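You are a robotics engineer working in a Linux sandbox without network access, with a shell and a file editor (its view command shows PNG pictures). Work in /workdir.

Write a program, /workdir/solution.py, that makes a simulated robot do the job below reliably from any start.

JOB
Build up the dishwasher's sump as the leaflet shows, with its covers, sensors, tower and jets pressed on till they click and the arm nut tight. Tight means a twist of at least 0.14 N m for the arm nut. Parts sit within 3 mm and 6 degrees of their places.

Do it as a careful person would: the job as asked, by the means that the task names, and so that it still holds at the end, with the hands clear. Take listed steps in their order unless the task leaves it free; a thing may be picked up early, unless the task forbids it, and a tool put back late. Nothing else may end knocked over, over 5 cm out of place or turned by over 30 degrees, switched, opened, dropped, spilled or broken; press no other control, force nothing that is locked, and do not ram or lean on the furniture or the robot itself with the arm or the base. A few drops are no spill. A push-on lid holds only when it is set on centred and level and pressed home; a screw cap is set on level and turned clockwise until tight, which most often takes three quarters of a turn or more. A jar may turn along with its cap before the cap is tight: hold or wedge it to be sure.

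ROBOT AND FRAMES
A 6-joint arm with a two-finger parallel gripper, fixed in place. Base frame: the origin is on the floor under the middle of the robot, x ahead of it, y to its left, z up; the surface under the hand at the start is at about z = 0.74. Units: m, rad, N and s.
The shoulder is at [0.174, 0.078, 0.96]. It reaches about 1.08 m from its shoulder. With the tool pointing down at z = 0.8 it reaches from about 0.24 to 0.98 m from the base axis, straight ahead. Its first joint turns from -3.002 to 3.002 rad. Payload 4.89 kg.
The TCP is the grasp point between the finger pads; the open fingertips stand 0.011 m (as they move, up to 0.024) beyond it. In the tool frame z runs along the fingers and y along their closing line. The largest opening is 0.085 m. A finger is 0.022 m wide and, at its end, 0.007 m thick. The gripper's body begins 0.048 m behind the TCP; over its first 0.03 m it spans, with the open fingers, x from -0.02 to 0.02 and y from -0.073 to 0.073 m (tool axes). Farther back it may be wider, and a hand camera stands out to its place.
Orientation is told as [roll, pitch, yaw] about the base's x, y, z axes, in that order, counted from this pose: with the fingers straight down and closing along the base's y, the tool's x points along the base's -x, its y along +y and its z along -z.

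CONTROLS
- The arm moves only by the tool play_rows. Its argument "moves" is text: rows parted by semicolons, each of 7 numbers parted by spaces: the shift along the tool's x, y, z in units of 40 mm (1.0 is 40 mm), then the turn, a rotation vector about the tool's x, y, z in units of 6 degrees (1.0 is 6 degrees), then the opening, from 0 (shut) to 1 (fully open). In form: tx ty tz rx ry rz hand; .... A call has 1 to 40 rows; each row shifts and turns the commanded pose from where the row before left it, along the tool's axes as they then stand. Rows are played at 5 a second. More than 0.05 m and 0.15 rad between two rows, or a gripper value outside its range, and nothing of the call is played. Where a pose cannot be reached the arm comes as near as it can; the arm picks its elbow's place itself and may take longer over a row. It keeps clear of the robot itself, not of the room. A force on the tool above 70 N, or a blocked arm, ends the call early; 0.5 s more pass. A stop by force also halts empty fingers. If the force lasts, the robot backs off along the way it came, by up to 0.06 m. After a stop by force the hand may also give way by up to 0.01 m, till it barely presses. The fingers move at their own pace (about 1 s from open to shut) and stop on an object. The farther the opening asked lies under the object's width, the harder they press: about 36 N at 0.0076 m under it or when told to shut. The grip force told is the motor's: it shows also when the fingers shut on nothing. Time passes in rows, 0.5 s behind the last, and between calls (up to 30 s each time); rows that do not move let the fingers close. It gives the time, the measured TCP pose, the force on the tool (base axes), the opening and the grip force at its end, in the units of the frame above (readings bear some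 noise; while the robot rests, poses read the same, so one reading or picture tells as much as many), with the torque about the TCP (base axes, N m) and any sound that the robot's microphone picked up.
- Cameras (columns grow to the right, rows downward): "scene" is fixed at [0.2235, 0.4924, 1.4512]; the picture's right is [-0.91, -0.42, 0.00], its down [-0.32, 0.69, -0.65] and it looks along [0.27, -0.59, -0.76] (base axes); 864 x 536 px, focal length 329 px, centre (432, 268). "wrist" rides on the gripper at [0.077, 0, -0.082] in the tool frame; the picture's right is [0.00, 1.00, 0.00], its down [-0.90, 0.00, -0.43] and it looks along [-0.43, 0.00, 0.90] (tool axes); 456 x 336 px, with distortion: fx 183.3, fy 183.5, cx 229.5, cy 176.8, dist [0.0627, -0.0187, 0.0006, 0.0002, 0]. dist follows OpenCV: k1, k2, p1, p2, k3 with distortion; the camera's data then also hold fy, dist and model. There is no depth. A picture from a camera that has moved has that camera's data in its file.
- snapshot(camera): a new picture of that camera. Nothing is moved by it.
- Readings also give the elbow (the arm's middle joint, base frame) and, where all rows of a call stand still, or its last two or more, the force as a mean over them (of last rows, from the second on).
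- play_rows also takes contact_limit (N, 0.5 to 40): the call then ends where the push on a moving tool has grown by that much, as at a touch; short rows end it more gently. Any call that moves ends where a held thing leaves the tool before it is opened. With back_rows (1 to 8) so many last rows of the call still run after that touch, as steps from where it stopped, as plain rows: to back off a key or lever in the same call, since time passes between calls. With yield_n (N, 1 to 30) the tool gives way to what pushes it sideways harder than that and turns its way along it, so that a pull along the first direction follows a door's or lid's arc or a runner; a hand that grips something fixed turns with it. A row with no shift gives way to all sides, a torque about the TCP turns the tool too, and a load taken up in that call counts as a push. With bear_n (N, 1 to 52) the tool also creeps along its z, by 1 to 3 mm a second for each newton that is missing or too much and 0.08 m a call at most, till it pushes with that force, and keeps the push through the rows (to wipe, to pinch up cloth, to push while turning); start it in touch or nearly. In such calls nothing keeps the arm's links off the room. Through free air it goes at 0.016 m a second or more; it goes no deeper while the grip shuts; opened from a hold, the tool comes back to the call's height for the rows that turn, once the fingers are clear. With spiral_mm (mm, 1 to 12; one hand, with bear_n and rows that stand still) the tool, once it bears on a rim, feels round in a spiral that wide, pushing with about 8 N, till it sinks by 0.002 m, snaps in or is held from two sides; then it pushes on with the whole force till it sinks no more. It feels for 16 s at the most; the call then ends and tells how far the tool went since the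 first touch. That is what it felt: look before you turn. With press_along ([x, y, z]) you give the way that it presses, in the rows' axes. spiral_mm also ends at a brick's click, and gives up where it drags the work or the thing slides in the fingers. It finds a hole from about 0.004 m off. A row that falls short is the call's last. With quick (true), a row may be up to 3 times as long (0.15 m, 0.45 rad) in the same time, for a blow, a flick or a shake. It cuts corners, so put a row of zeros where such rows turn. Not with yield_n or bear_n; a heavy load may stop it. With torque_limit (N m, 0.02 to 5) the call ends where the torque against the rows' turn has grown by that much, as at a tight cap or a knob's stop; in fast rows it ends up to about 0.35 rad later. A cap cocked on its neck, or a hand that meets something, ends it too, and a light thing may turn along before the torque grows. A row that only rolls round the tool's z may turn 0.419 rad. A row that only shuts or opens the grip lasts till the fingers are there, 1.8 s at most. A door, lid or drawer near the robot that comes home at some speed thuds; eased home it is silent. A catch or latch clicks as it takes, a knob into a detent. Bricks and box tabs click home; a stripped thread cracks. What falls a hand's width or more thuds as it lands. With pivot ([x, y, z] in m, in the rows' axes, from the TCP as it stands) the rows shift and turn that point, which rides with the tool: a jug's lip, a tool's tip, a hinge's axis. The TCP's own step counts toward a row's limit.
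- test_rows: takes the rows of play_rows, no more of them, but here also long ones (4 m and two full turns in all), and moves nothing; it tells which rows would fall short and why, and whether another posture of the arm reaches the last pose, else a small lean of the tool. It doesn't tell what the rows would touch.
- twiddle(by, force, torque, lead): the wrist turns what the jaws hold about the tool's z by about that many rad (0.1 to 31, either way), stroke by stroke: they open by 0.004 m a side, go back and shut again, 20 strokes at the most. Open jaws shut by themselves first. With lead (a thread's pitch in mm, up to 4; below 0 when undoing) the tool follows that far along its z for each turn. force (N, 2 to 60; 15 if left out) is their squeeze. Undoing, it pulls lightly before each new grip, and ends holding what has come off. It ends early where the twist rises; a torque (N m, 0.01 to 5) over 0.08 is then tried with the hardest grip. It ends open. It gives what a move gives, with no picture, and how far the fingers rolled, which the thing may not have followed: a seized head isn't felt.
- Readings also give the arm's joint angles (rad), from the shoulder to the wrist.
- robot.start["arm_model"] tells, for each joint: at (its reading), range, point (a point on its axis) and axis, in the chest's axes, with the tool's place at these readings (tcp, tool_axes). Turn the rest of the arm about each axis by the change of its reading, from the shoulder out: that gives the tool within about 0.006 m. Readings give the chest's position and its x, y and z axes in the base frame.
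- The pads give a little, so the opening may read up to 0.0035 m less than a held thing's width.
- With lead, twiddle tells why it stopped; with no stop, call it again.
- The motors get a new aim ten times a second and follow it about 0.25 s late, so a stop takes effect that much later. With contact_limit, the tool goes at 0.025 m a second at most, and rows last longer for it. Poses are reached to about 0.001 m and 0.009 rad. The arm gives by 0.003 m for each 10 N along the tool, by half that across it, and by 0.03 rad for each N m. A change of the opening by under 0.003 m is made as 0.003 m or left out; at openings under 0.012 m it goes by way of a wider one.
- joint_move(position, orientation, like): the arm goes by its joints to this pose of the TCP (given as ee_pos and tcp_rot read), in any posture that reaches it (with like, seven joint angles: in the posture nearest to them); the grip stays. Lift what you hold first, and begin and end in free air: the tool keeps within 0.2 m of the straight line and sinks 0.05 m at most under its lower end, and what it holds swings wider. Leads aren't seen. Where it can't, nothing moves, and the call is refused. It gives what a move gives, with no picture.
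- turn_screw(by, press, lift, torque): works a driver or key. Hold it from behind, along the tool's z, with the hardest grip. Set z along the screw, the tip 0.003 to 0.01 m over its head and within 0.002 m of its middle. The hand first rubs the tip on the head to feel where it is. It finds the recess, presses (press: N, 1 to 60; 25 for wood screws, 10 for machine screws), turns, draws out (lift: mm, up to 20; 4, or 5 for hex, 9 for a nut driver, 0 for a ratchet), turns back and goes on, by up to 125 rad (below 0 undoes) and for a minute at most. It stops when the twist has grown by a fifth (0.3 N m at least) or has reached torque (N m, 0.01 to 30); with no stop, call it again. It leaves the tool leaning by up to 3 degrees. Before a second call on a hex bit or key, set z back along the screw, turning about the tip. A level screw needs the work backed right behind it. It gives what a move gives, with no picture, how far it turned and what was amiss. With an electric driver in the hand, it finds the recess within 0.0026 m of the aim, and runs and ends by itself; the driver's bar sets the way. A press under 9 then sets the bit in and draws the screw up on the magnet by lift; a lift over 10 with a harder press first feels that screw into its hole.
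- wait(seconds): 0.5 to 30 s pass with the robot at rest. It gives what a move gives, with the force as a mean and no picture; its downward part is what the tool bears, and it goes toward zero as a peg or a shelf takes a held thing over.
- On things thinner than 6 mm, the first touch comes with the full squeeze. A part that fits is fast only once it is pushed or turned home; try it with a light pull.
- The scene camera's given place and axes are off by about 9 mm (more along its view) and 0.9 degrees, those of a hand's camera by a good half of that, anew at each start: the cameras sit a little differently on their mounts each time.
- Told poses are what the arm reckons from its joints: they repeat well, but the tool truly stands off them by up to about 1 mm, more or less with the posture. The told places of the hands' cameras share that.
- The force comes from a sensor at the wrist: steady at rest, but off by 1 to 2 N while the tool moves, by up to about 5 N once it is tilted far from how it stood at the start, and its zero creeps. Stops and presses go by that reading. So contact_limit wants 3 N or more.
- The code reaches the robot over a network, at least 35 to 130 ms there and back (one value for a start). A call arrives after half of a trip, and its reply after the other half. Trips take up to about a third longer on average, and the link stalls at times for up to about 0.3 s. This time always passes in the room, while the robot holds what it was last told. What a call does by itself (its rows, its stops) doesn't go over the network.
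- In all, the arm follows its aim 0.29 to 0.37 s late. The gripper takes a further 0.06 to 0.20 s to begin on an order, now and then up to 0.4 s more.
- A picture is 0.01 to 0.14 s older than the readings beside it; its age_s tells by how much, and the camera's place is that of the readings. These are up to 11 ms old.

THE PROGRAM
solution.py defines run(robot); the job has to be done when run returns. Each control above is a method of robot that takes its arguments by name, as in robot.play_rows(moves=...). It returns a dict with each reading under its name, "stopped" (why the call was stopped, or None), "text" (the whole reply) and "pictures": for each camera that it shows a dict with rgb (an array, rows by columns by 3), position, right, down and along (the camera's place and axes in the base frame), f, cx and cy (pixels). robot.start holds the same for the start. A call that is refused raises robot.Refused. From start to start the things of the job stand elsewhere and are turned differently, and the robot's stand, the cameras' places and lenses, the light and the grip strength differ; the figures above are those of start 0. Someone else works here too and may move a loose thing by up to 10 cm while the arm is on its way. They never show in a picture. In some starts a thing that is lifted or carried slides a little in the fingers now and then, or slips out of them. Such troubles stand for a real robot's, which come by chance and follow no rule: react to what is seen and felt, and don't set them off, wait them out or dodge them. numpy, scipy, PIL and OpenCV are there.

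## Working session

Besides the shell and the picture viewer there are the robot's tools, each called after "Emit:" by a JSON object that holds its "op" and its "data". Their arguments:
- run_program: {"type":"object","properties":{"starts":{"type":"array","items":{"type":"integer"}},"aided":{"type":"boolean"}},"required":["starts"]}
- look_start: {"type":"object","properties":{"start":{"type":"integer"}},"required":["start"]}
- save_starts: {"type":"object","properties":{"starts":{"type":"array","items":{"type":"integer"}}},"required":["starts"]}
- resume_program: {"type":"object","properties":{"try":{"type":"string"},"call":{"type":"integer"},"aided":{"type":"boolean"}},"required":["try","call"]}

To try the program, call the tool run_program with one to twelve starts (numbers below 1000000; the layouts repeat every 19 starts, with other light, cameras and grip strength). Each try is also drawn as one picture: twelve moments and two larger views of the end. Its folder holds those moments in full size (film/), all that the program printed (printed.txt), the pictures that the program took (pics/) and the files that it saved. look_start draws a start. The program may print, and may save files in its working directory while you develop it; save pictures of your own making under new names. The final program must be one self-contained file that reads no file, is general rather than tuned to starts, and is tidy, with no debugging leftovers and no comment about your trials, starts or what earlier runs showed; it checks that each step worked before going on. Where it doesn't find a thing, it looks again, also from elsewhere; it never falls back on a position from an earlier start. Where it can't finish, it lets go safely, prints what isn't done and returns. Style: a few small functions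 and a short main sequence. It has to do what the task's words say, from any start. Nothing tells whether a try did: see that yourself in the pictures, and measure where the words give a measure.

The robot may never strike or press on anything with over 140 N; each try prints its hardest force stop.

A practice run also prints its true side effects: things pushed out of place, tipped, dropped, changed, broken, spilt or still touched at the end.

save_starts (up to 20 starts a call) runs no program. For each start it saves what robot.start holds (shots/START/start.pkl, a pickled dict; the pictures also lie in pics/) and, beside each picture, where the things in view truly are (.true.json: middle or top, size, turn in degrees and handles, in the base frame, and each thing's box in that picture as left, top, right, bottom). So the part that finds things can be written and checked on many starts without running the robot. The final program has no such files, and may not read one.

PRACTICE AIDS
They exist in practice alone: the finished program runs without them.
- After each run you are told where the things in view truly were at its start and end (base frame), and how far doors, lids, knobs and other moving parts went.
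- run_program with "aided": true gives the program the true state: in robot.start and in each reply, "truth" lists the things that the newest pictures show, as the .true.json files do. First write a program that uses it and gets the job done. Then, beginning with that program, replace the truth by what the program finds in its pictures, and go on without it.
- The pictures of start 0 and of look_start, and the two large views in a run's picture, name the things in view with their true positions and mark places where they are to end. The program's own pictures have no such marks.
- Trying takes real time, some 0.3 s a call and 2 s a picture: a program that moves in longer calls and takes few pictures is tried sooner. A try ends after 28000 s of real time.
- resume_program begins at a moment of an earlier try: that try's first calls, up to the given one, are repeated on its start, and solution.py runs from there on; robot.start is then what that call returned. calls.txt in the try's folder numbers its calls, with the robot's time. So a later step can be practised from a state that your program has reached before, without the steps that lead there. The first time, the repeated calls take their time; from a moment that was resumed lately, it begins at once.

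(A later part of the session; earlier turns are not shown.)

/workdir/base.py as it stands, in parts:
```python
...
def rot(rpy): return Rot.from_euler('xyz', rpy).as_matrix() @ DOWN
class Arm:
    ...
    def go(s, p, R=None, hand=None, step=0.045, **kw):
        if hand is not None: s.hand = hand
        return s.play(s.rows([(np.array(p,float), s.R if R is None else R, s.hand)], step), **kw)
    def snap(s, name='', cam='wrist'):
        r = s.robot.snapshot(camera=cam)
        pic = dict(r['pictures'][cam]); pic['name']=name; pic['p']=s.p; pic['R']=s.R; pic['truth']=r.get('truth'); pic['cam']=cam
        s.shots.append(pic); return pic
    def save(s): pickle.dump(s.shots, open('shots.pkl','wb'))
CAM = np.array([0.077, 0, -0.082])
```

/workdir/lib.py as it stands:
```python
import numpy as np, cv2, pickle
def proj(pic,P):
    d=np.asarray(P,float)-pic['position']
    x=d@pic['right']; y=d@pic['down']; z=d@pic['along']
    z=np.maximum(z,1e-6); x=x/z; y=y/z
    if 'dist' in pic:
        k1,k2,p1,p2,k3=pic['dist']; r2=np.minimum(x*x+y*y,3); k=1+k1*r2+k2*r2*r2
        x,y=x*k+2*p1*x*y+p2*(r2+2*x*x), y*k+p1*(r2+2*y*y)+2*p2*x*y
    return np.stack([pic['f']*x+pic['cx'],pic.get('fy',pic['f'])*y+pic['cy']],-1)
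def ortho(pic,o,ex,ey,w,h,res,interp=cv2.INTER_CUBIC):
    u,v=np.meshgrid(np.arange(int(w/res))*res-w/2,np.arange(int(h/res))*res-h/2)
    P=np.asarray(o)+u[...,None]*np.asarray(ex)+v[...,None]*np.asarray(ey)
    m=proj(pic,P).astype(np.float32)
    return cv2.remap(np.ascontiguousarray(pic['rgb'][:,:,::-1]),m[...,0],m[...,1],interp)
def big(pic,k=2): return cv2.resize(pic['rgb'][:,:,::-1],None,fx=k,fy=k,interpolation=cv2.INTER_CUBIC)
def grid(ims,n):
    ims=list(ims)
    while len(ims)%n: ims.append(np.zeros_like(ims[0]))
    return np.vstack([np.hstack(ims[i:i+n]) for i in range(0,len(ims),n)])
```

View /workdir/tmp/leaf.jpg

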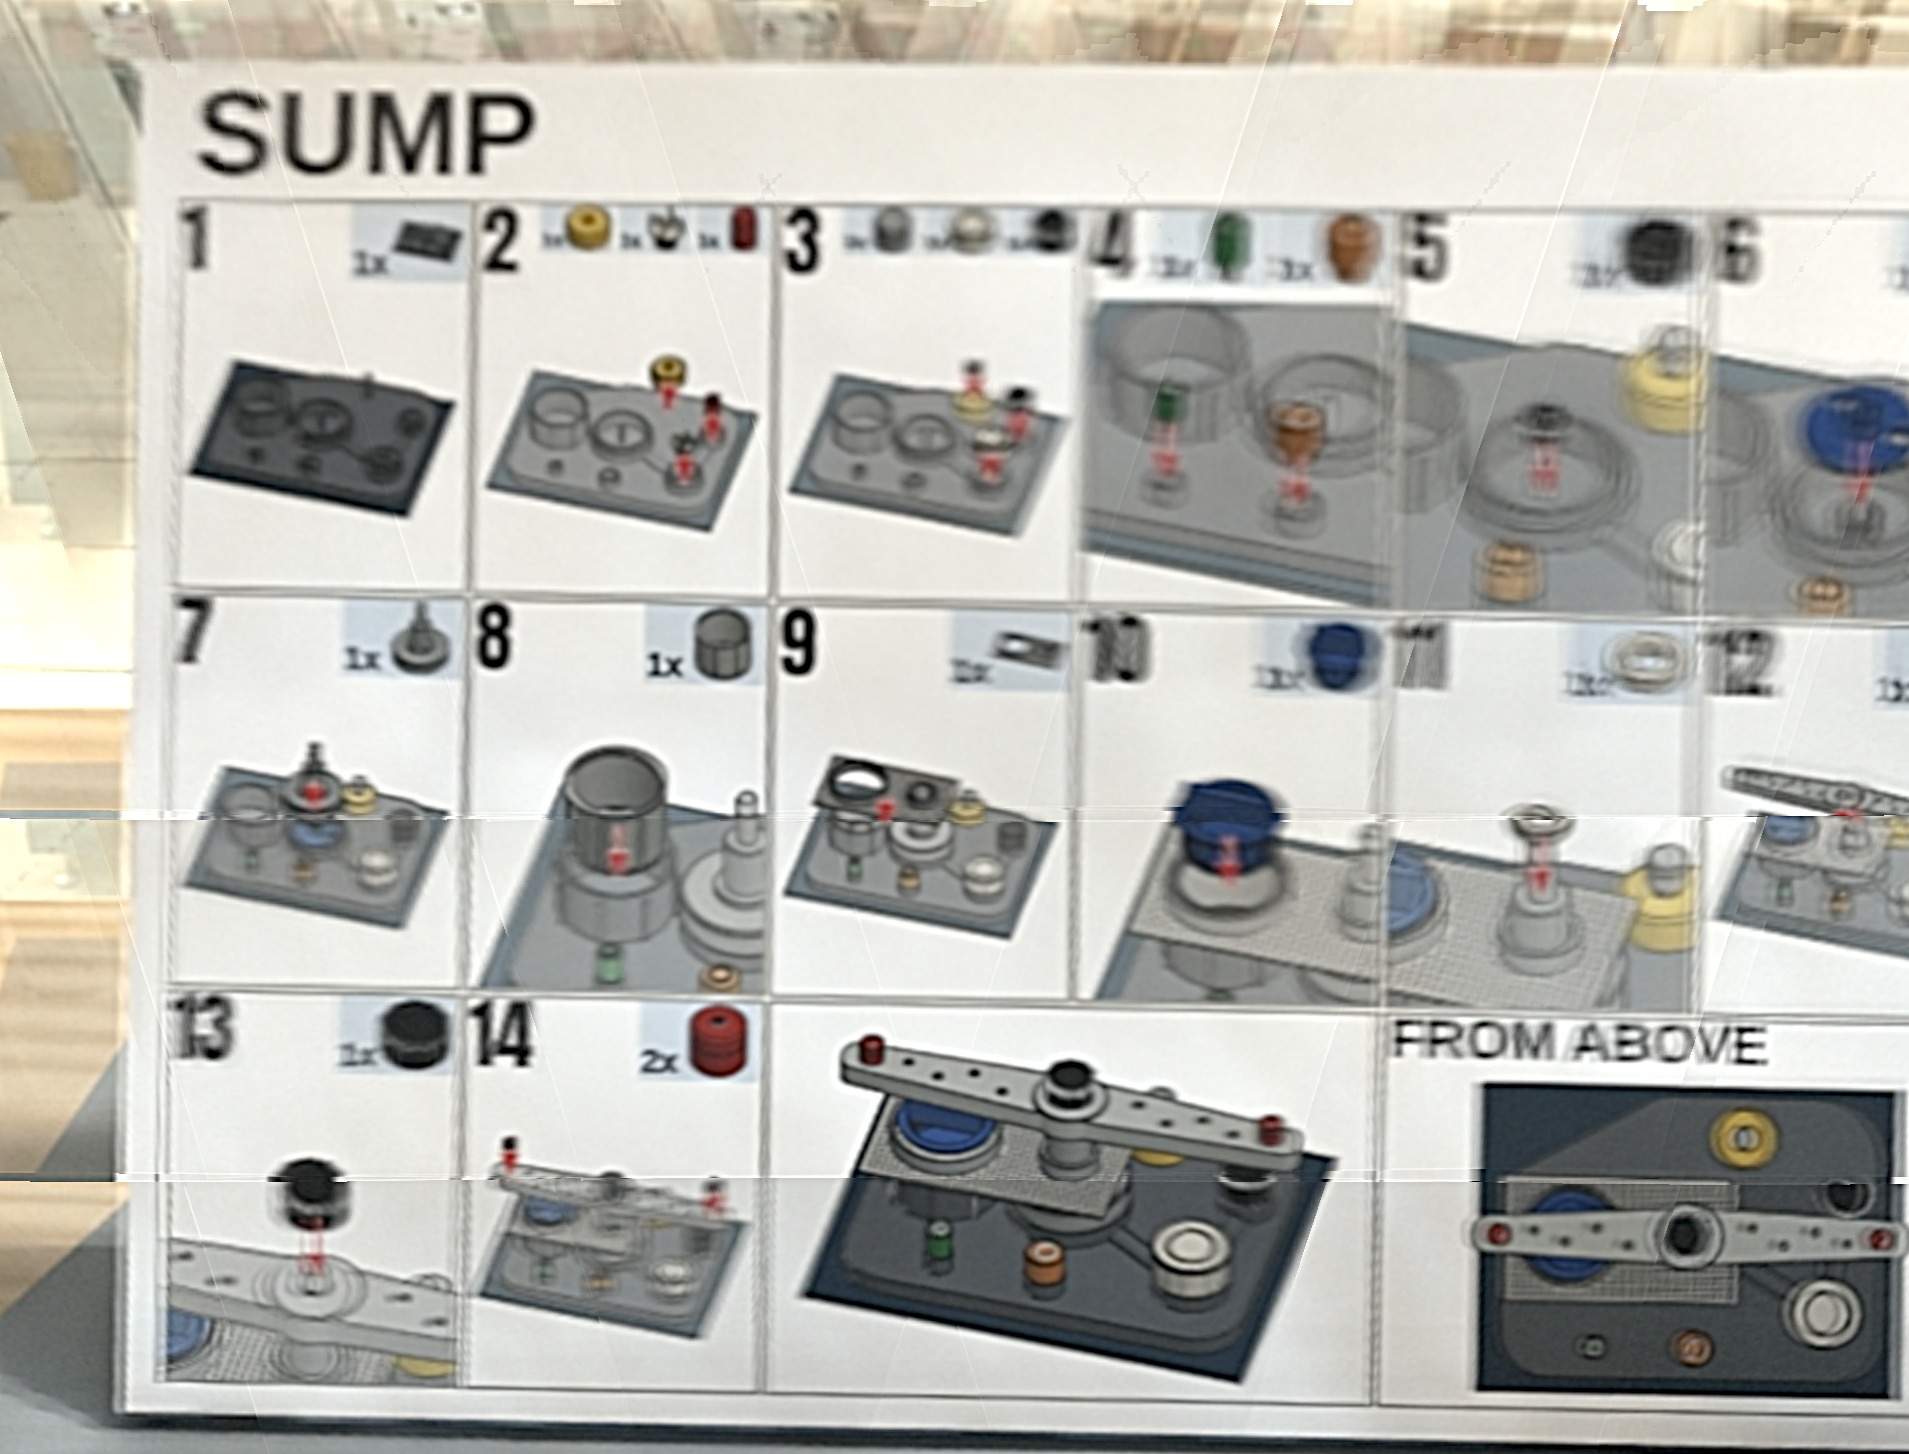

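```bash
cd /workdir; cat base.py > solution.py; cat >> solution.py <<'E'
def run(robot):
    a = Arm(robot)
    a.go([0.6,0.18,1.0], rot([0,0,0]))
    def view(name,t,yaw,pitch,dist):
        R=rot([0,np.radians(pitch),np.radians(yaw)])
        d=R@np.array([-0.33,0,0.944])
        p=np.array(t)-d*dist-R@CAM
        r=a.go(p,R); a.snap(name); print(name,np.round(p,3),np.round(a.p-p,4),r['stopped'],r['clock'])
    for yaw in (0,-60,-120,-165): view('sump',[0.648,0.182,0.77],yaw,0,0.165)
    for yaw in (-90,0,60,120,165): view('sump',[0.648,0.182,0.77],yaw,0,0.20)
    for yaw,t in ((90,[0.63,0.10,0.77]),(0,[0.63,0.10,0.77]),(-90,[0.63,0.10,0.77]),(-90,[0.63,0.25,0.77]),(0,[0.63,0.25,0.77]),(90,[0.63,0.25,0.77])): view('sump',t,yaw,0,0.15)
    a.go([0.6,0.18,0.95], rot([0,0,0]))
    for t in ([0.63,0.10,0.77],[0.63,0.25,0.77]): view('sumplow',t,0,-40,0.21)
    a.go([0.6,0.18,0.95], rot([0,0,0]))
    a.go([0.7,0.45,0.95], rot([0,0,0]))
    for t,yaw in (([0.6,0.48,0.75],0),([0.68,0.44,0.77],0),([0.80,0.44,0.76],0),([0.76,0.50,0.76],-90),([0.71,0.55,0.76],90)): view('big',t,yaw,0,0.16)
    a.go([0.7,0.45,0.95], rot([0,0,0]))
    a.go([0.7,-0.1,0.95], rot([0,0,0]))
    for t,yaw,d in (([0.63,-0.08,0.75],0,0.14),([0.72,-0.07,0.75],0,0.15),([0.815,-0.14,0.75],0,0.14),([0.80,-0.29,0.75],0,0.13),([0.69,-0.22,0.75],0,0.14)): view('small',t,yaw,0,d)
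    a.go([0.66,0.1,1.0])
    a.save()
E
```

```text
(no output)
```

Emit:
{"op": "run_program", "data": {"starts": [0], "aided": true}}

```text
start 0: the program ran to its end; ended at 83 s after 61 calls; force stops 0; side effects: none; picture: runs/004_start0/film.png
truly, at the start (base frame, m): dishwasher sump middle [0.648, 0.182, 0.767], turned -87.0 degrees; check valve middle [0.612, -0.233, 0.757], turned 26.0 degrees; drain rotor middle [0.73, -0.028, 0.758], turned -90.0 degrees; flood float middle [0.664, -0.013, 0.754], turned 49.0 degrees; diverter gear middle [0.824, -0.283, 0.744], turned 13.0 degrees; diverter disc middle [0.818, -0.145, 0.751], turned -90.0 degrees; fine filter middle [0.671, 0.481, 0.768], turned -109.0 degrees; flat screen middle [0.805, 0.44, 0.758], turned -90.0 degrees; coarse filter middle [0.685, 0.398, 0.766], turned -90.0 degrees; arm bearing middle [0.59, 0.519, 0.747], turned 93.0 degrees; short spray arm middle [0.71, 0.568, 0.755], turned 0.0 degrees; valve cap middle [0.767, -0.32, 0.75], turned -39.0 degrees; drain cover middle [0.727, -0.111, 0.754], turned 169.0 degrees; float stop middle [0.668, -0.299, 0.747], turned 151.0 degrees; soil sensor middle [0.708, -0.231, 0.757], turned -3.0 degrees; heat probe middle [0.72, -0.19, 0.751], turned 80.0 degrees
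truly, at the end (base frame, m): dishwasher sump middle [0.648, 0.182, 0.767], turned -87.0 degrees; check valve middle [0.612, -0.233, 0.757], turned 25.0 degrees; drain rotor middle [0.73, -0.028, 0.758], turned -90.0 degrees; flood float middle [0.664, -0.013, 0.754], turned 49.0 degrees; diverter gear middle [0.824, -0.283, 0.744], turned 13.0 degrees; diverter disc middle [0.818, -0.145, 0.751], turned -90.0 degrees; fine filter middle [0.671, 0.481, 0.768], turned -109.0 degrees; flat screen middle [0.805, 0.44, 0.758], turned -90.0 degrees; coarse filter middle [0.685, 0.398, 0.766], turned -90.0 degrees; arm bearing middle [0.59, 0.519, 0.747], turned 93.0 degrees; short spray arm middle [0.71, 0.568, 0.755], turned 0.0 degrees; valve cap middle [0.767, -0.32, 0.75], turned -39.0 degrees; drain cover middle [0.727, -0.111, 0.754], turned 169.0 degrees; float stop middle [0.668, -0.299, 0.747], turned 151.0 degrees; soil sensor middle [0.708, -0.231, 0.757], turned -3.0 degrees; heat probe middle [0.721, -0.188, 0.751], turned 53.0 degrees
sump [0.671 0.182 0.844] [-0.0004  0.0006  0.0002] None 6.5
sump [0.659 0.162 0.844] [0.0002 0.0003 0.0002] None 8.8
sump [0.637 0.162 0.844] [ 0.0001 -0.0001  0.0003] None 11.1
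sump [0.626 0.176 0.844] [-0.0007  0.     -0.0002] None 13.1
sump [0.648 0.171 0.877] [ 0.0008 -0.0003  0.0001] None 15.8
sump [0.659 0.182 0.877] [ 0.0001  0.0004 -0.0006] None 18.9
sump [0.654 0.192 0.877] [ 0.0002 -0.0001  0.0001] None 21.3
sump [0.643 0.192 0.877] [-0.0003 -0.      0.0006] None 23.6
sump [0.637 0.185 0.877] [-0.0003 -0.0001 -0.0003] None 25.5
sump [0.63  0.128 0.83 ] [ 0.0001 -0.0001  0.0002] None 28.3
sump [0.658 0.1   0.83 ] [-0.0001  0.     -0.0005] None 31.4
sump [0.63  0.073 0.83 ] [0.0002 0.0006 0.    ] None 34.6
sump [0.63  0.222 0.83 ] [-0.0002  0.0003  0.0001] None 36.1
sump [0.658 0.25  0.83 ] [ 0.0001 -0.0009 -0.0001] None 39.3
sump [0.63  0.278 0.83 ] [0.0005 0.     0.0003] None 42.4
sumplow [0.561 0.1   0.864] [0.0002 0.0006 0.0006] None 47.2
sumplow [0.561 0.25  0.864] [ 0.     -0.0001 -0.0002] None 48.9
big [0.624 0.48  0.819] [0.0002 0.0005 0.0003] None 55.2
big [0.704 0.44  0.839] [-0.0004  0.     -0.0001] None 57.4
big [0.824 0.44  0.829] [0.     0.0006 0.0004] None 58.7
big [0.76  0.476 0.829] [-0.0004  0.0008 -0.0002] None 61.9
big [0.71  0.574 0.829] [ 0.0346 -0.0677 -0.0002] None 64.2
small [ 0.661 -0.08   0.8  ] [-0.0001  0.0002  0.0002] None 73.8
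small [ 0.747 -0.07   0.81 ] [0.0006 0.0004 0.0001] None 74.9
small [ 0.846 -0.14   0.8  ] [-0.001  -0.001   0.0001] None 76.4
small [ 0.834 -0.29   0.791] [ 0.0002 -0.0005  0.0002] None 78.1
small [ 0.721 -0.22   0.8  ] [0.0011 0.0001 0.0002] None 80.3
```

```bash
cd /workdir; python3 - <<'E'
from lib import *
import glob
S=pickle.load(open(sorted(glob.glob('runs/*/shots.pkl'))[-1],'rb'))
def br(p,k=2): return (np.clip(big(p,k)/255.*1.25,0,1)**0.8*255).astype(np.uint8)
cv2.imwrite('tmp/a.jpg',grid([br(S[i]) for i in (10,13,15,16)],2),[1,92])
cv2.imwrite('tmp/b.jpg',grid([br(S[i],3)[150:750,350:1000] for i in (17,18,19,22,23,24,25,26,21)],3),[1,92])
E
```

```text
(no output)
```

View /workdir/tmp/a.jpg

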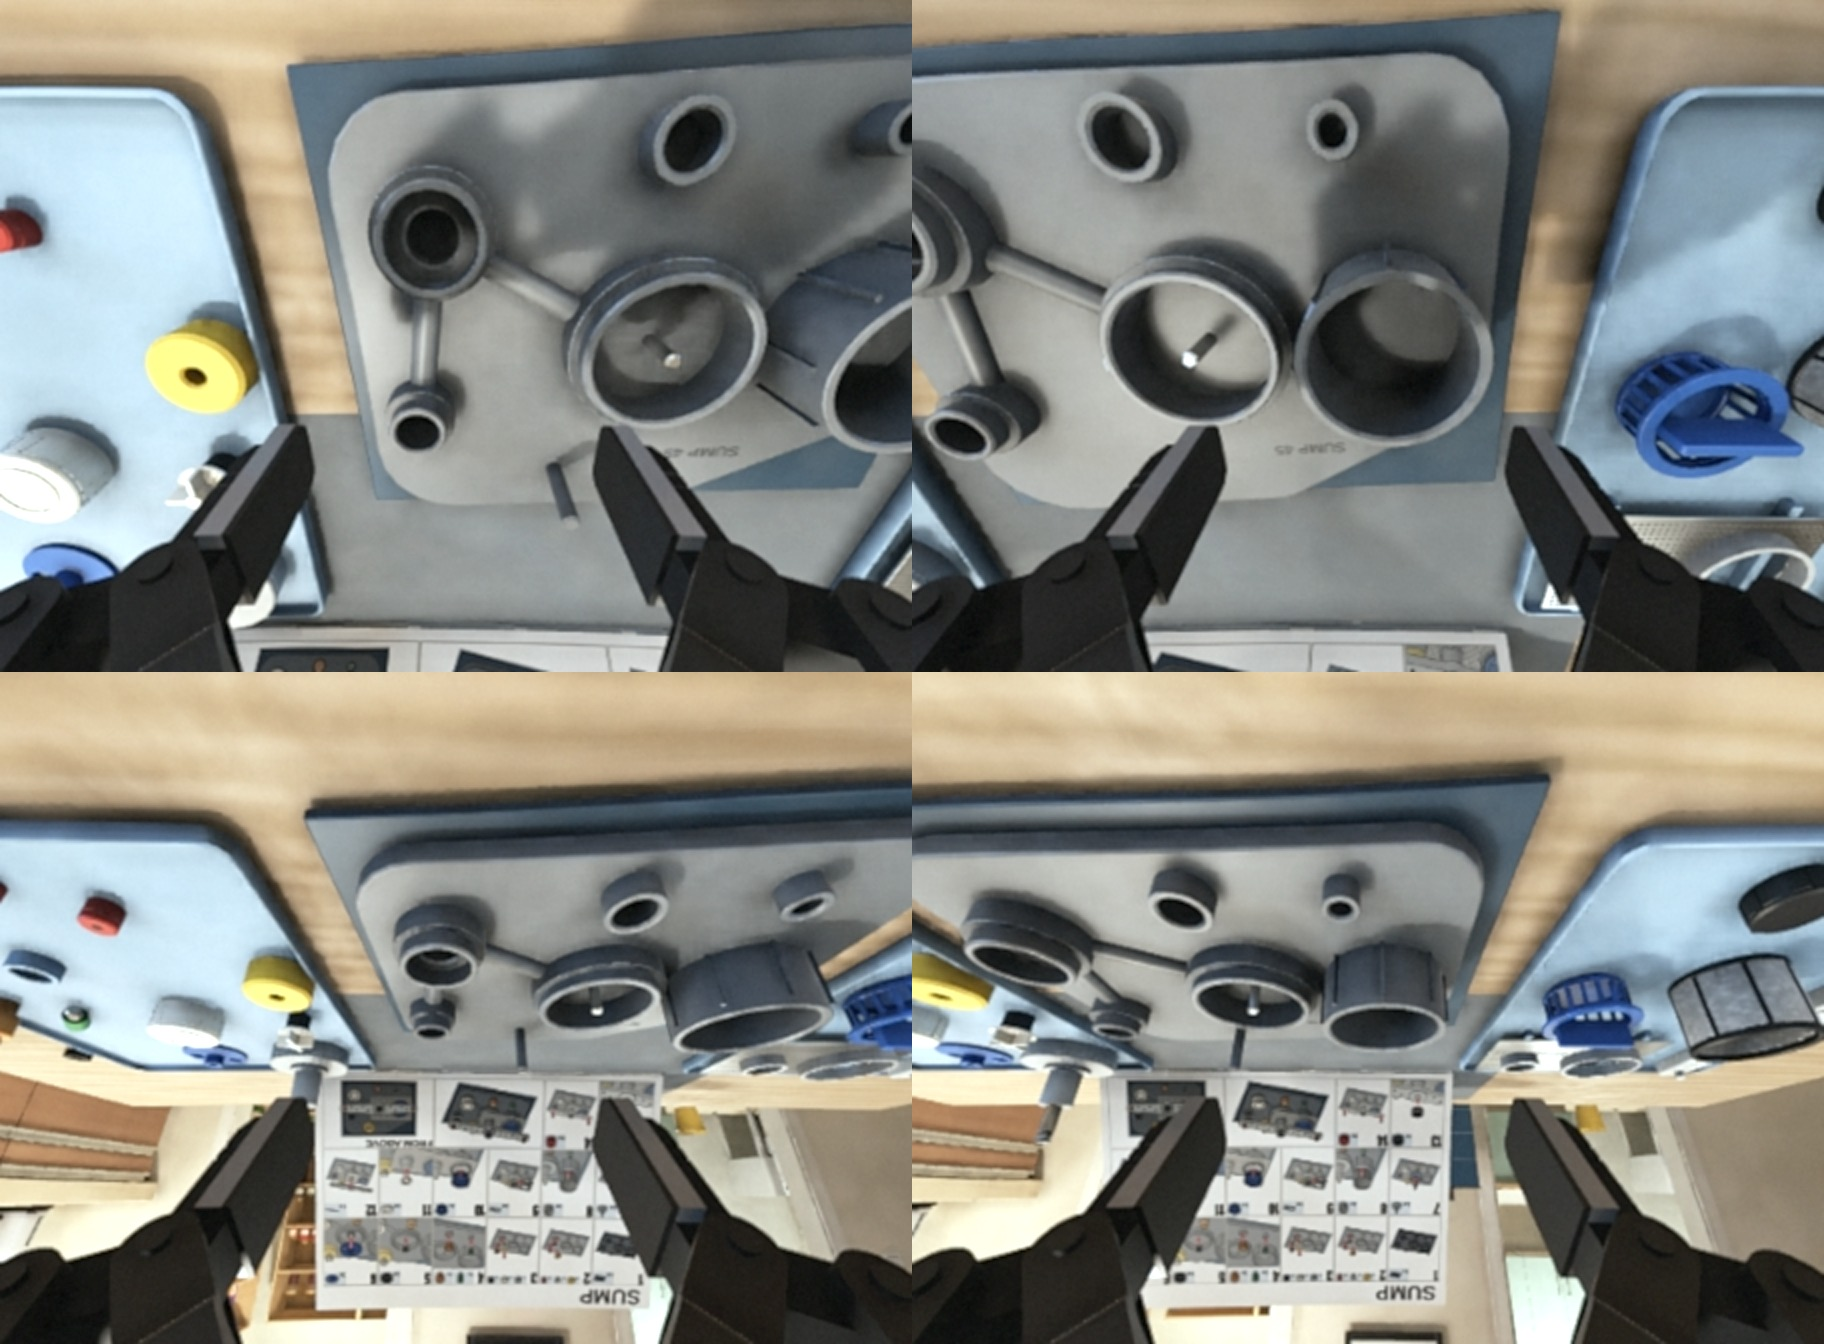

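View /workdir/tmp/b.jpg

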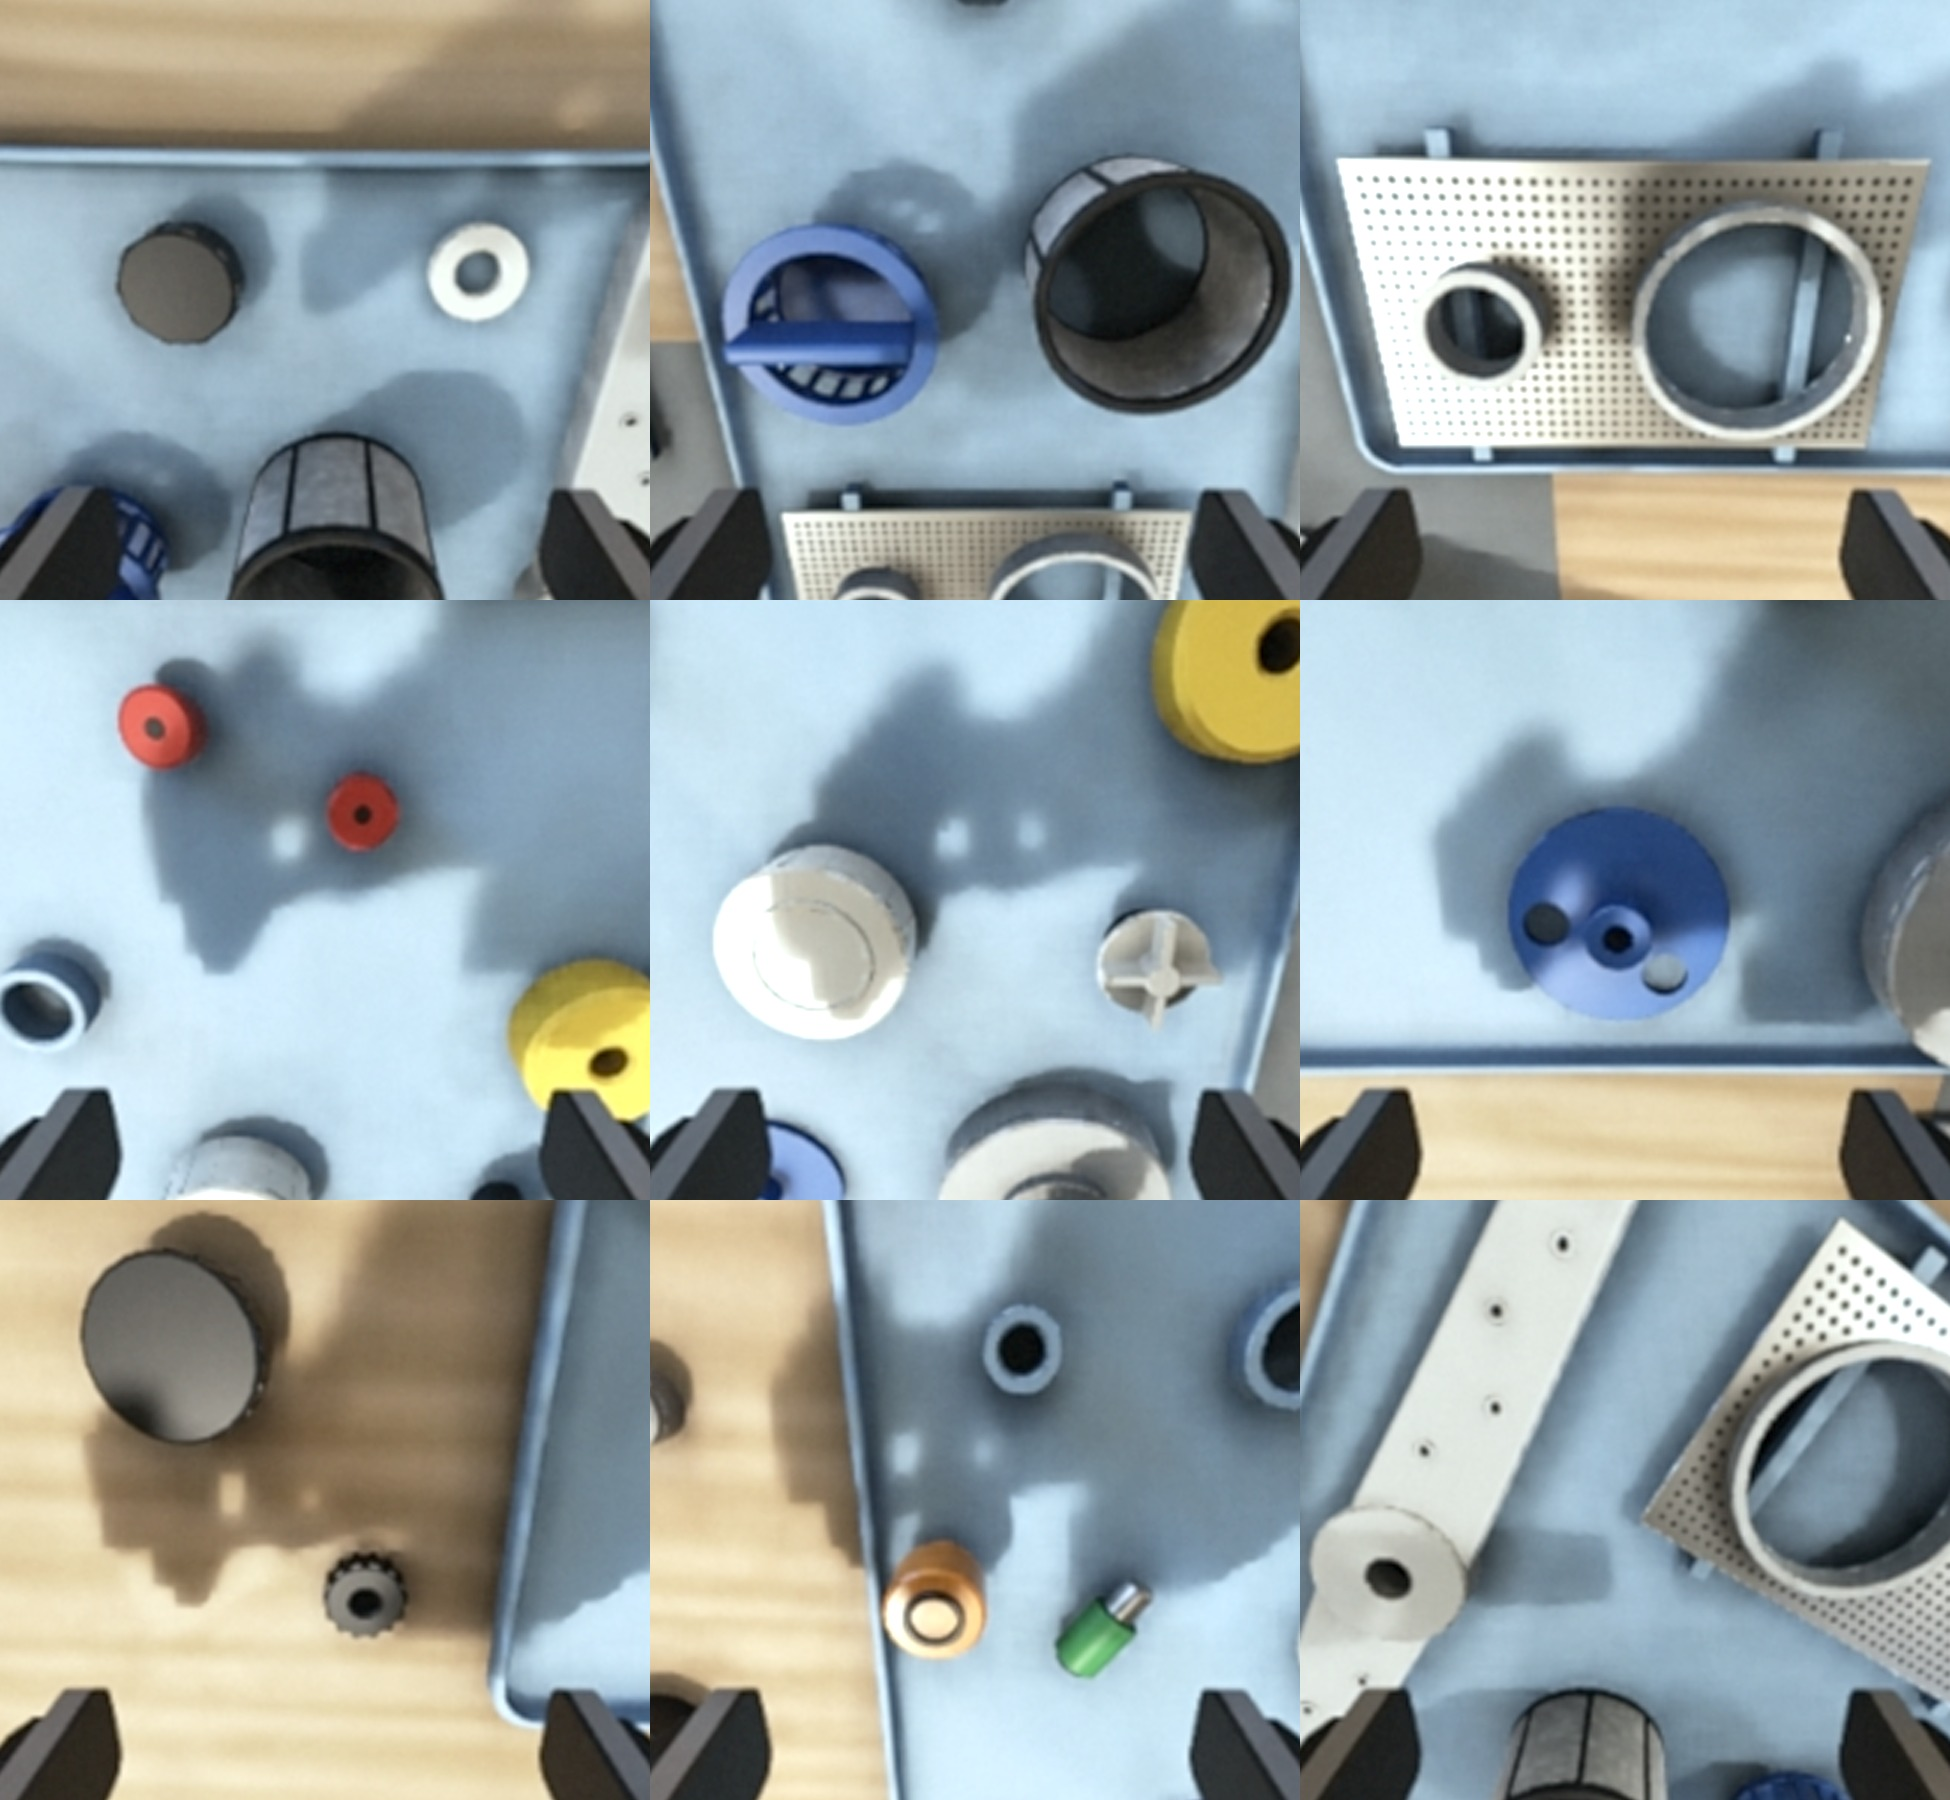

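```bash
cd /workdir; cat >> lib.py <<'E'
from scipy.spatial.transform import Rotation as Rot
from scipy.optimize import least_squares
from scipy.ndimage import map_coordinates, gaussian_filter
def corrected(pic,c):
    A=np.array([pic['right'],pic['down'],pic['along']]).T
    q=dict(pic); q['position']=pic['position']+pic['R']@np.array(c[:3])
    A=pic['R']@Rot.from_rotvec(c[3:6]).as_matrix()@pic['R'].T@A
    q['right'],q['down'],q['along']=A.T
    if len(c)>6: q['f']=pic['f']*(1+c[6]); q['fy']=pic['fy']*(1+c[6])
    return q
def ring(x,y,z,r,n=48):
    t=np.arange(n)*2*np.pi/n
    return np.stack([x+r*np.cos(t),y+r*np.sin(t),z+0*t],1)
def bright(im,g=1.25): return (np.clip(im/255.*g,0,1)**0.8*255).astype(np.uint8)
E
python3 - <<'E'
from lib import *
S=pickle.load(open('runs/004_start0/shots.pkl','rb'))
for i in (0,17,22): print([t['name'] for t in S[i]['truth']])
print([t for t in S[17]['truth'] if t['name'] in('arm nut',)],[t for t in S[22]['truth'] if 'jet' in t['name'] or 'tray' in t['name']])
for p in S[:3]:
    A=np.array([p['right'],p['down'],p['along']]).T
    print(np.round(p['R'].T@(p['position']-p['p']),5),np.round(p['R'].T@A,4).ravel())
a=np.radians(-87); ex=np.array([np.cos(a),np.sin(a),0]); ey=np.array([-np.sin(a),np.cos(a),0])
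ims=[bright(ortho(S[i],[0.648,0.182,0.78],ex,-ey,0.30,0.22,0.0005)) for i in (4,5,6,7,8,0)]
cv2.imwrite('tmp/a.jpg',grid(ims,3),[1,92])
E
```

```text
['dishwasher sump', 'check valve', 'drain rotor', 'flood float', 'diverter disc', 'fine filter', 'flat screen', 'coarse filter', 'arm bearing', 'short spray arm', 'valve cap', 'drain cover', 'soil sensor', 'heat probe', 'spray tower', 'arm nut']
['dishwasher sump', 'check valve', 'drain rotor', 'flood float', 'diverter disc', 'fine filter', 'flat screen', 'coarse filter', 'arm bearing', 'short spray arm', 'valve cap', 'drain cover', 'soil sensor', 'heat probe', 'spray tower', 'arm nut']
['dishwasher sump', 'check valve', 'drain rotor', 'flood float', 'diverter disc', 'fine filter', 'flat screen', 'coarse filter', 'arm bearing', 'short spray arm', 'valve cap', 'drain cover', 'soil sensor', 'heat probe', 'spray tower', 'arm nut']
[{'name': 'arm nut', 'centre': [0.592, 0.44, 0.751], 'size': [0.03, 0.03, 0.015], 'yaw': -90.0, 'tilt': 0, 'foot_top_z': [0.744, 0.759]}] []
[ 0.0759   0.00063 -0.0812 ] [-8.000e-04 -9.026e-01 -4.305e-01  1.000e+00 -3.000e-04 -1.300e-03
  1.000e-03 -4.305e-01  9.026e-01]
[ 0.07706  0.00133 -0.0811 ] [-2.000e-04 -9.023e-01 -4.312e-01  1.000e+00  4.000e-04 -1.000e-03
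  1.100e-03 -4.311e-01  9.022e-01]
[ 0.07832  0.00048 -0.0813 ] [-1.000e-04 -9.025e-01 -4.307e-01  1.000e+00  3.000e-04 -7.000e-04
  7.000e-04 -4.308e-01  9.025e-01]
```

View /workdir/tmp/a.jpg

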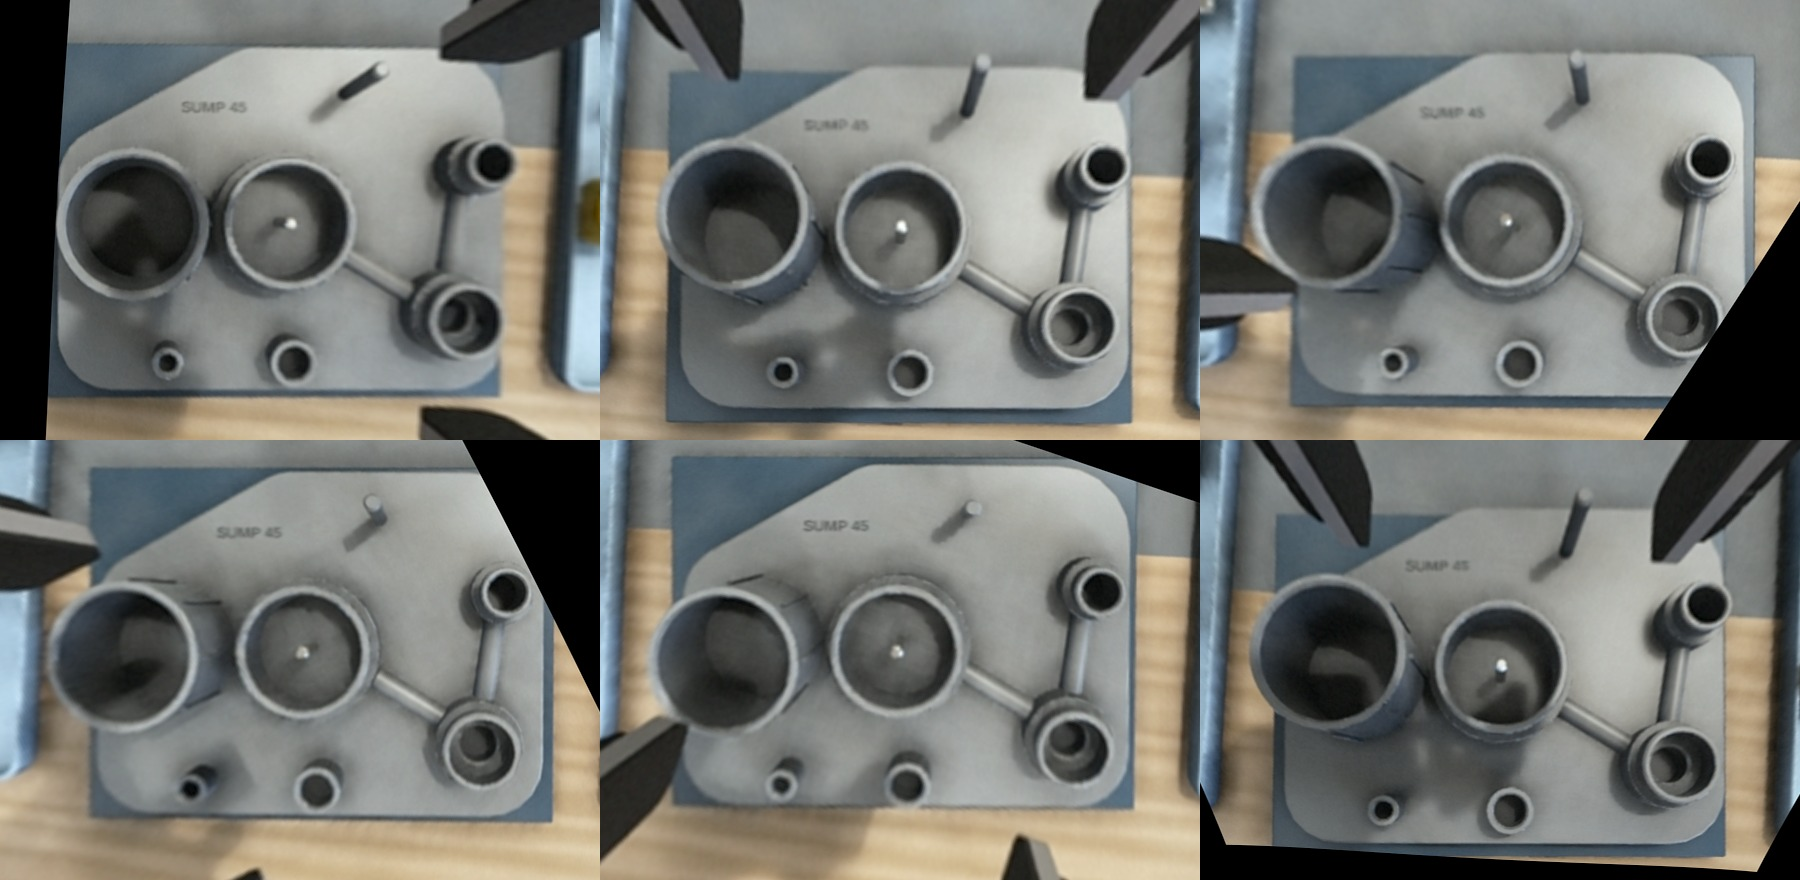

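```bash
cd /workdir; cat > tmp/sumpfit.py <<'E'
import sys; sys.path.insert(0,'.')
from lib import *
np.set_printoptions(suppress=True,precision=2,linewidth=160)
S=pickle.load(open('runs/004_start0/shots.pkl','rb'))
for p in S[::2]: print(np.round(p['p'],2),1000*(p['position']-p['p']-p['R']@[0.077,0,-0.0813]))
mask=(np.max([p['rgb'].max(2) for p in S],0)>70).astype(np.uint8); mask=cv2.erode(mask,np.ones((7,7))); np.save('tmp/mask.npy',mask)
V=S[:15]
for p in V:
    p['g']=gaussian_filter(np.log(p['rgb'].astype(float).mean(2)+10),0.5)
a=np.radians(-87); Rs=Rot.from_euler('z',a).as_matrix(); o=np.array([0.648,0.182,0.74])
names=['well','hub','drain','valve','sensor','probe']
C=np.array([[-75,0,55,30,34],[0,0,42,28,32],[85,-48,40,16,19.5],[98,30,40,9,12.5],[0,-72,27,8,11.5],[-62,-72,27,4.5,7.5]],float)
def pts(C,i,k,dr=0): return o+ring(*C[i,:3],C[i,3+k]+dr)/1000@Rs.T
def match(C,c,rng):
    M=[]
    for vi,p in enumerate(V):
        q=corrected(p,c)
        for i in range(len(C)):
            # coarse shift by ridge template
            A=proj(q,pts(C,i,0));B=proj(q,pts(C,i,1)); mid=(A+B)/2; I=A+(A-mid)*1.0; O=B+(B-mid)*1.0
            if mid.min()<8 or mid[:,0].max()>447 or mid[:,1].max()>327 or mask[mid[:,1].astype(int),mid[:,0].astype(int)].min()==0: continue
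            sh=np.zeros(2)
            if rng:
                d=np.stack(np.meshgrid(*[np.arange(-rng,rng+.1,.5)]*2),-1).reshape(-1,1,2)
                f=lambda X: map_coordinates(p['g'],(X+d)[...,::-1].transpose(2,0,1),order=1,mode='nearest')
                sc=(np.clip(f(mid)-f(I),-.3,.3)+np.clip(f(mid)-f(O),-.3,.3)).mean(1); sh=d[sc.argmax(),0]
            n=(B-A); T=np.roll(mid,-1,0)-np.roll(mid,1,0); N=np.stack([T[:,1],-T[:,0]],1); N/=np.linalg.norm(N,axis=1)[:,None]; N*=np.sign((N*n).sum(1))[:,None]
            for k,X in enumerate((A+sh,B+sh)):
                t=np.arange(-2.5,2.51,.25)
                pr=map_coordinates(np.exp(p['g']),(X[:,None]+t[None,:,None]*N[:,None])[...,::-1].transpose(2,0,1),order=3,mode='nearest')
                g=(pr[:,4:]-pr[:,:-4])*(1-2*k); j=g.argmax(1); ok=(j>0)&(j<g.shape[1]-1)&(g.max(1)>4)
                M.append((vi,i,k,ok,X+t[2:-2][j][:,None]*N,N))
    return M
c=np.zeros(7)
def unpack(x): 
    C=x[7:7+30].reshape(6,5).copy(); return C,x[:7]/1000
def res(x,M):
    C,c=unpack(x); Q=[corrected(p,c) for p in V]
    r=[((proj(Q[vi],pts(C,i,k))-X)*N).sum(1)[ok] for vi,i,k,ok,X,N in M]
    return np.concatenate(r+[[(C[0,2]-55)*100],[x[6]*FP]])
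FP=100
x=np.r_[c,C.ravel()]
for rng in (9,5,2,0,0):
    C,c=unpack(x); M=match(C,c,rng)
    r=least_squares(res,x,args=(M,),loss='soft_l1',f_scale=0.4,max_nfev=12); x=r.x; print(rng,x[:7],np.median(np.abs(r.fun)))
print(unpack(x)[0]); np.save('tmp/c0.npy',x[:6]/1000)
FP=0; r=least_squares(res,x,args=(M,),loss='soft_l1',f_scale=0.4,max_nfev=12); print(r.x[:7],np.median(np.abs(r.fun)))
C,c=unpack(x)
for v in range(len(V)):
    def rv(d):
        q=corrected(V[v],c); return np.concatenate([((proj(q,pts(C,i,k)+d/1000)-X)*N).sum(1)[ok] for vi,i,k,ok,X,N in M if vi==v])
    r=least_squares(rv,np.zeros(3),loss='soft_l1',f_scale=0.4); print(v,r.x,np.median(np.abs(r.fun)).round(2),end=' | ')
E
python3 tmp/sumpfit.py
```

```text
[0.67 0.18 0.84] [ 1.1   0.63 -0.1 ]
[0.64 0.16 0.84] [1.07 0.9  0.  ]
[0.65 0.17 0.88] [0.78 0.74 0.06]
[0.65 0.19 0.88] [1.22 0.94 0.21]
[0.64 0.18 0.88] [ 0.63  0.61 -0.15]
[0.66 0.1  0.83] [ 1.16  0.96 -0.05]
[0.63 0.22 0.83] [1.02 0.16 0.03]
[0.63 0.28 0.83] [1.12 0.8  0.1 ]
[0.56 0.25 0.86] [1.19 0.61 0.05]
[0.7  0.44 0.84] [ 0.84  0.58 -0.05]
[0.76 0.48 0.83] [ 0.55  0.73 -0.06]
[ 0.66 -0.08  0.8 ] [1.   0.31 0.1 ]
[ 0.84 -0.14  0.8 ] [1.3  0.97 0.3 ]
[ 0.72 -0.22  0.8 ] [1.04 0.64 0.25]
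9 [-3.51  1.75  4.28 -0.41 -4.77 -1.47  0.83] 0.2729560161526889
5 [-3.57  1.77  4.5  -0.38 -5.33 -1.52 -0.02] 0.2792999796633534
2 [ -2.72   1.89   4.24   0.26 -10.72  -1.51  -0.03] 0.2604898669085236
0 [ -2.72   1.88   4.2    0.27 -10.69  -1.52   0.  ] 0.2530261295517238
0 [ -2.81   1.88   4.02   0.33 -10.1   -1.79   0.  ] 0.2544356153245385
[[-77.18   0.7   55.    29.91  33.9 ]
 [ -1.12   0.49  39.01  29.14  32.55]
 [ 86.67 -47.67  40.3   15.97  18.68]
 [ 98.88  30.24  40.5    9.63  12.02]
 [  3.56 -71.45  32.17   8.63  11.79]
 [-61.35 -71.3   32.3    4.77   7.82]]
[ -2.12   1.85   2.89   0.26 -11.11  -2.05   8.92] 0.25067258384296626
0 [ 0.16 -0.02  0.03] 0.26 | 1 [-0.04 -0.11 -0.14] 0.29 | 2 [0.07 0.09 0.07] 0.25 | 3 [ 0.1   0.05 -0.24] 0.26 | 4 [-0.24  0.05  0.08] 0.2 | 5 [-0.2   0.   -0.04] 0.22 | 6 [-0.02 -0.03 -0.09] 0.21 | 7 [ 0.13 -0.18  0.41] 0.19 | 8 [-0.13 -0.1  -0.01] 0.16 | 9 [0.01 0.   0.09] 0.25 | 10 [-0.03 -0.01  0.12] 0.27 | 11 [0.15 0.21 0.29] 0.26 | 12 [-0.17 -0.2  -0.24] 0.36 | 13 [0.2  0.15 0.09] 0.33 | 14 [-0.06 -0.07 -0.06] 0.21 | 
```

```bash
cd /workdir; cat > tmp/e.py <<'E'
import sys; sys.path.insert(0,'.')
from lib import *
np.set_printoptions(suppress=True,precision=2,linewidth=160)
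S=pickle.load(open('runs/004_start0/shots.pkl','rb')); c=np.load('tmp/c0.npy'); S=[corrected(p,c) for p in S]
a=np.radians(-87.15); Rs=Rot.from_euler('z',a).as_matrix(); o=np.array([0.648,0.182,0.74])+Rs@[-0.00112,0.00049,0]
print(o)
def side(p,ctr,w=0.09,h=0.07,res=0.0002,z0=0.74):
    d=np.array([*ctr,0])-p['position']; d[2]=0; d/=np.linalg.norm(d); ex=np.array([d[1],-d[0],0])
    im=bright(ortho(p,[*ctr,z0+h/2-0.005],ex,[0,0,-1],w,h,res),1.4)
    for z in range(0,int(h*1000)-5,10):
        y=int((h-0.005-z/1000)/res); cv2.line(im,(0,y),(im.shape[1],y),(0,255,255),1); cv2.putText(im,str(z),(2,y-2),0,0.4,(0,255,255))
    for x in range(-40,41,10):
        X=int((w/2+x/1000)/res); cv2.line(im,(X,0),(X,12),(0,0,255),1)
    return im
P=lambda x,y:(o+Rs@[x/1000,y/1000,0])[:2]
# stem top / pin top by photo consistency
for nm,xy in (('stem',(35,66)),('pin',(0,0))):
    best=[]
    for z in np.arange(30,60,0.5):
        I=np.array([ortho(S[i],[*P(*xy),0.74+z/1000],Rs[:,0],Rs[:,1],0.03,0.03,0.0005).mean(2) for i in (0,1,2,3,4,5,6,7,8)])
        I=np.array([gaussian_filter(i,2)-gaussian_filter(i,6) for i in I]); m=np.minimum.reduce(I)+I.mean(0); j=np.unravel_index(m.argmax(),m.shape); best.append((m.max(),z,j[1]*.5-15+xy[0],j[0]*.5-15+xy[1]))
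    print(nm,sorted(best)[-3:])
ims=[side(S[15],P(88,-48)),side(S[15],P(100,30)),side(S[15],P(35,66)),side(S[15],P(0,0)),side(S[16],P(5,-72)),side(S[16],P(-60,-72)),side(S[16],P(-76,0)),
 side(S[16],(0.686,0.399)),side(S[15],(0.731,-0.027)),side(S[15],(0.728,-0.110)),side(S[15],(0.665,-0.012)),side(S[15],(0.607,-0.073))]
cv2.imwrite('tmp/a.jpg',grid(ims,4),[1,92])
E
python3 tmp/e.py
```

```text
[0.65 0.18 0.74]
stem [(np.float64(37.0427187290396), np.float64(53.5), np.float64(36.0), np.float64(70.0)), (np.float64(37.04878569941184), np.float64(54.0), np.float64(36.0), np.float64(69.5)), (np.float64(37.07565334194588), np.float64(54.5), np.float64(35.5), np.float64(69.5))]
pin [(np.float64(85.66262581688495), np.float64(37.5), np.float64(0.0), np.float64(1.0)), (np.float64(86.33678413269641), np.float64(37.0), np.float64(0.0), np.float64(0.5)), (np.float64(86.4005881871775), np.float64(36.5), np.float64(0.0), np.float64(0.5))]
```

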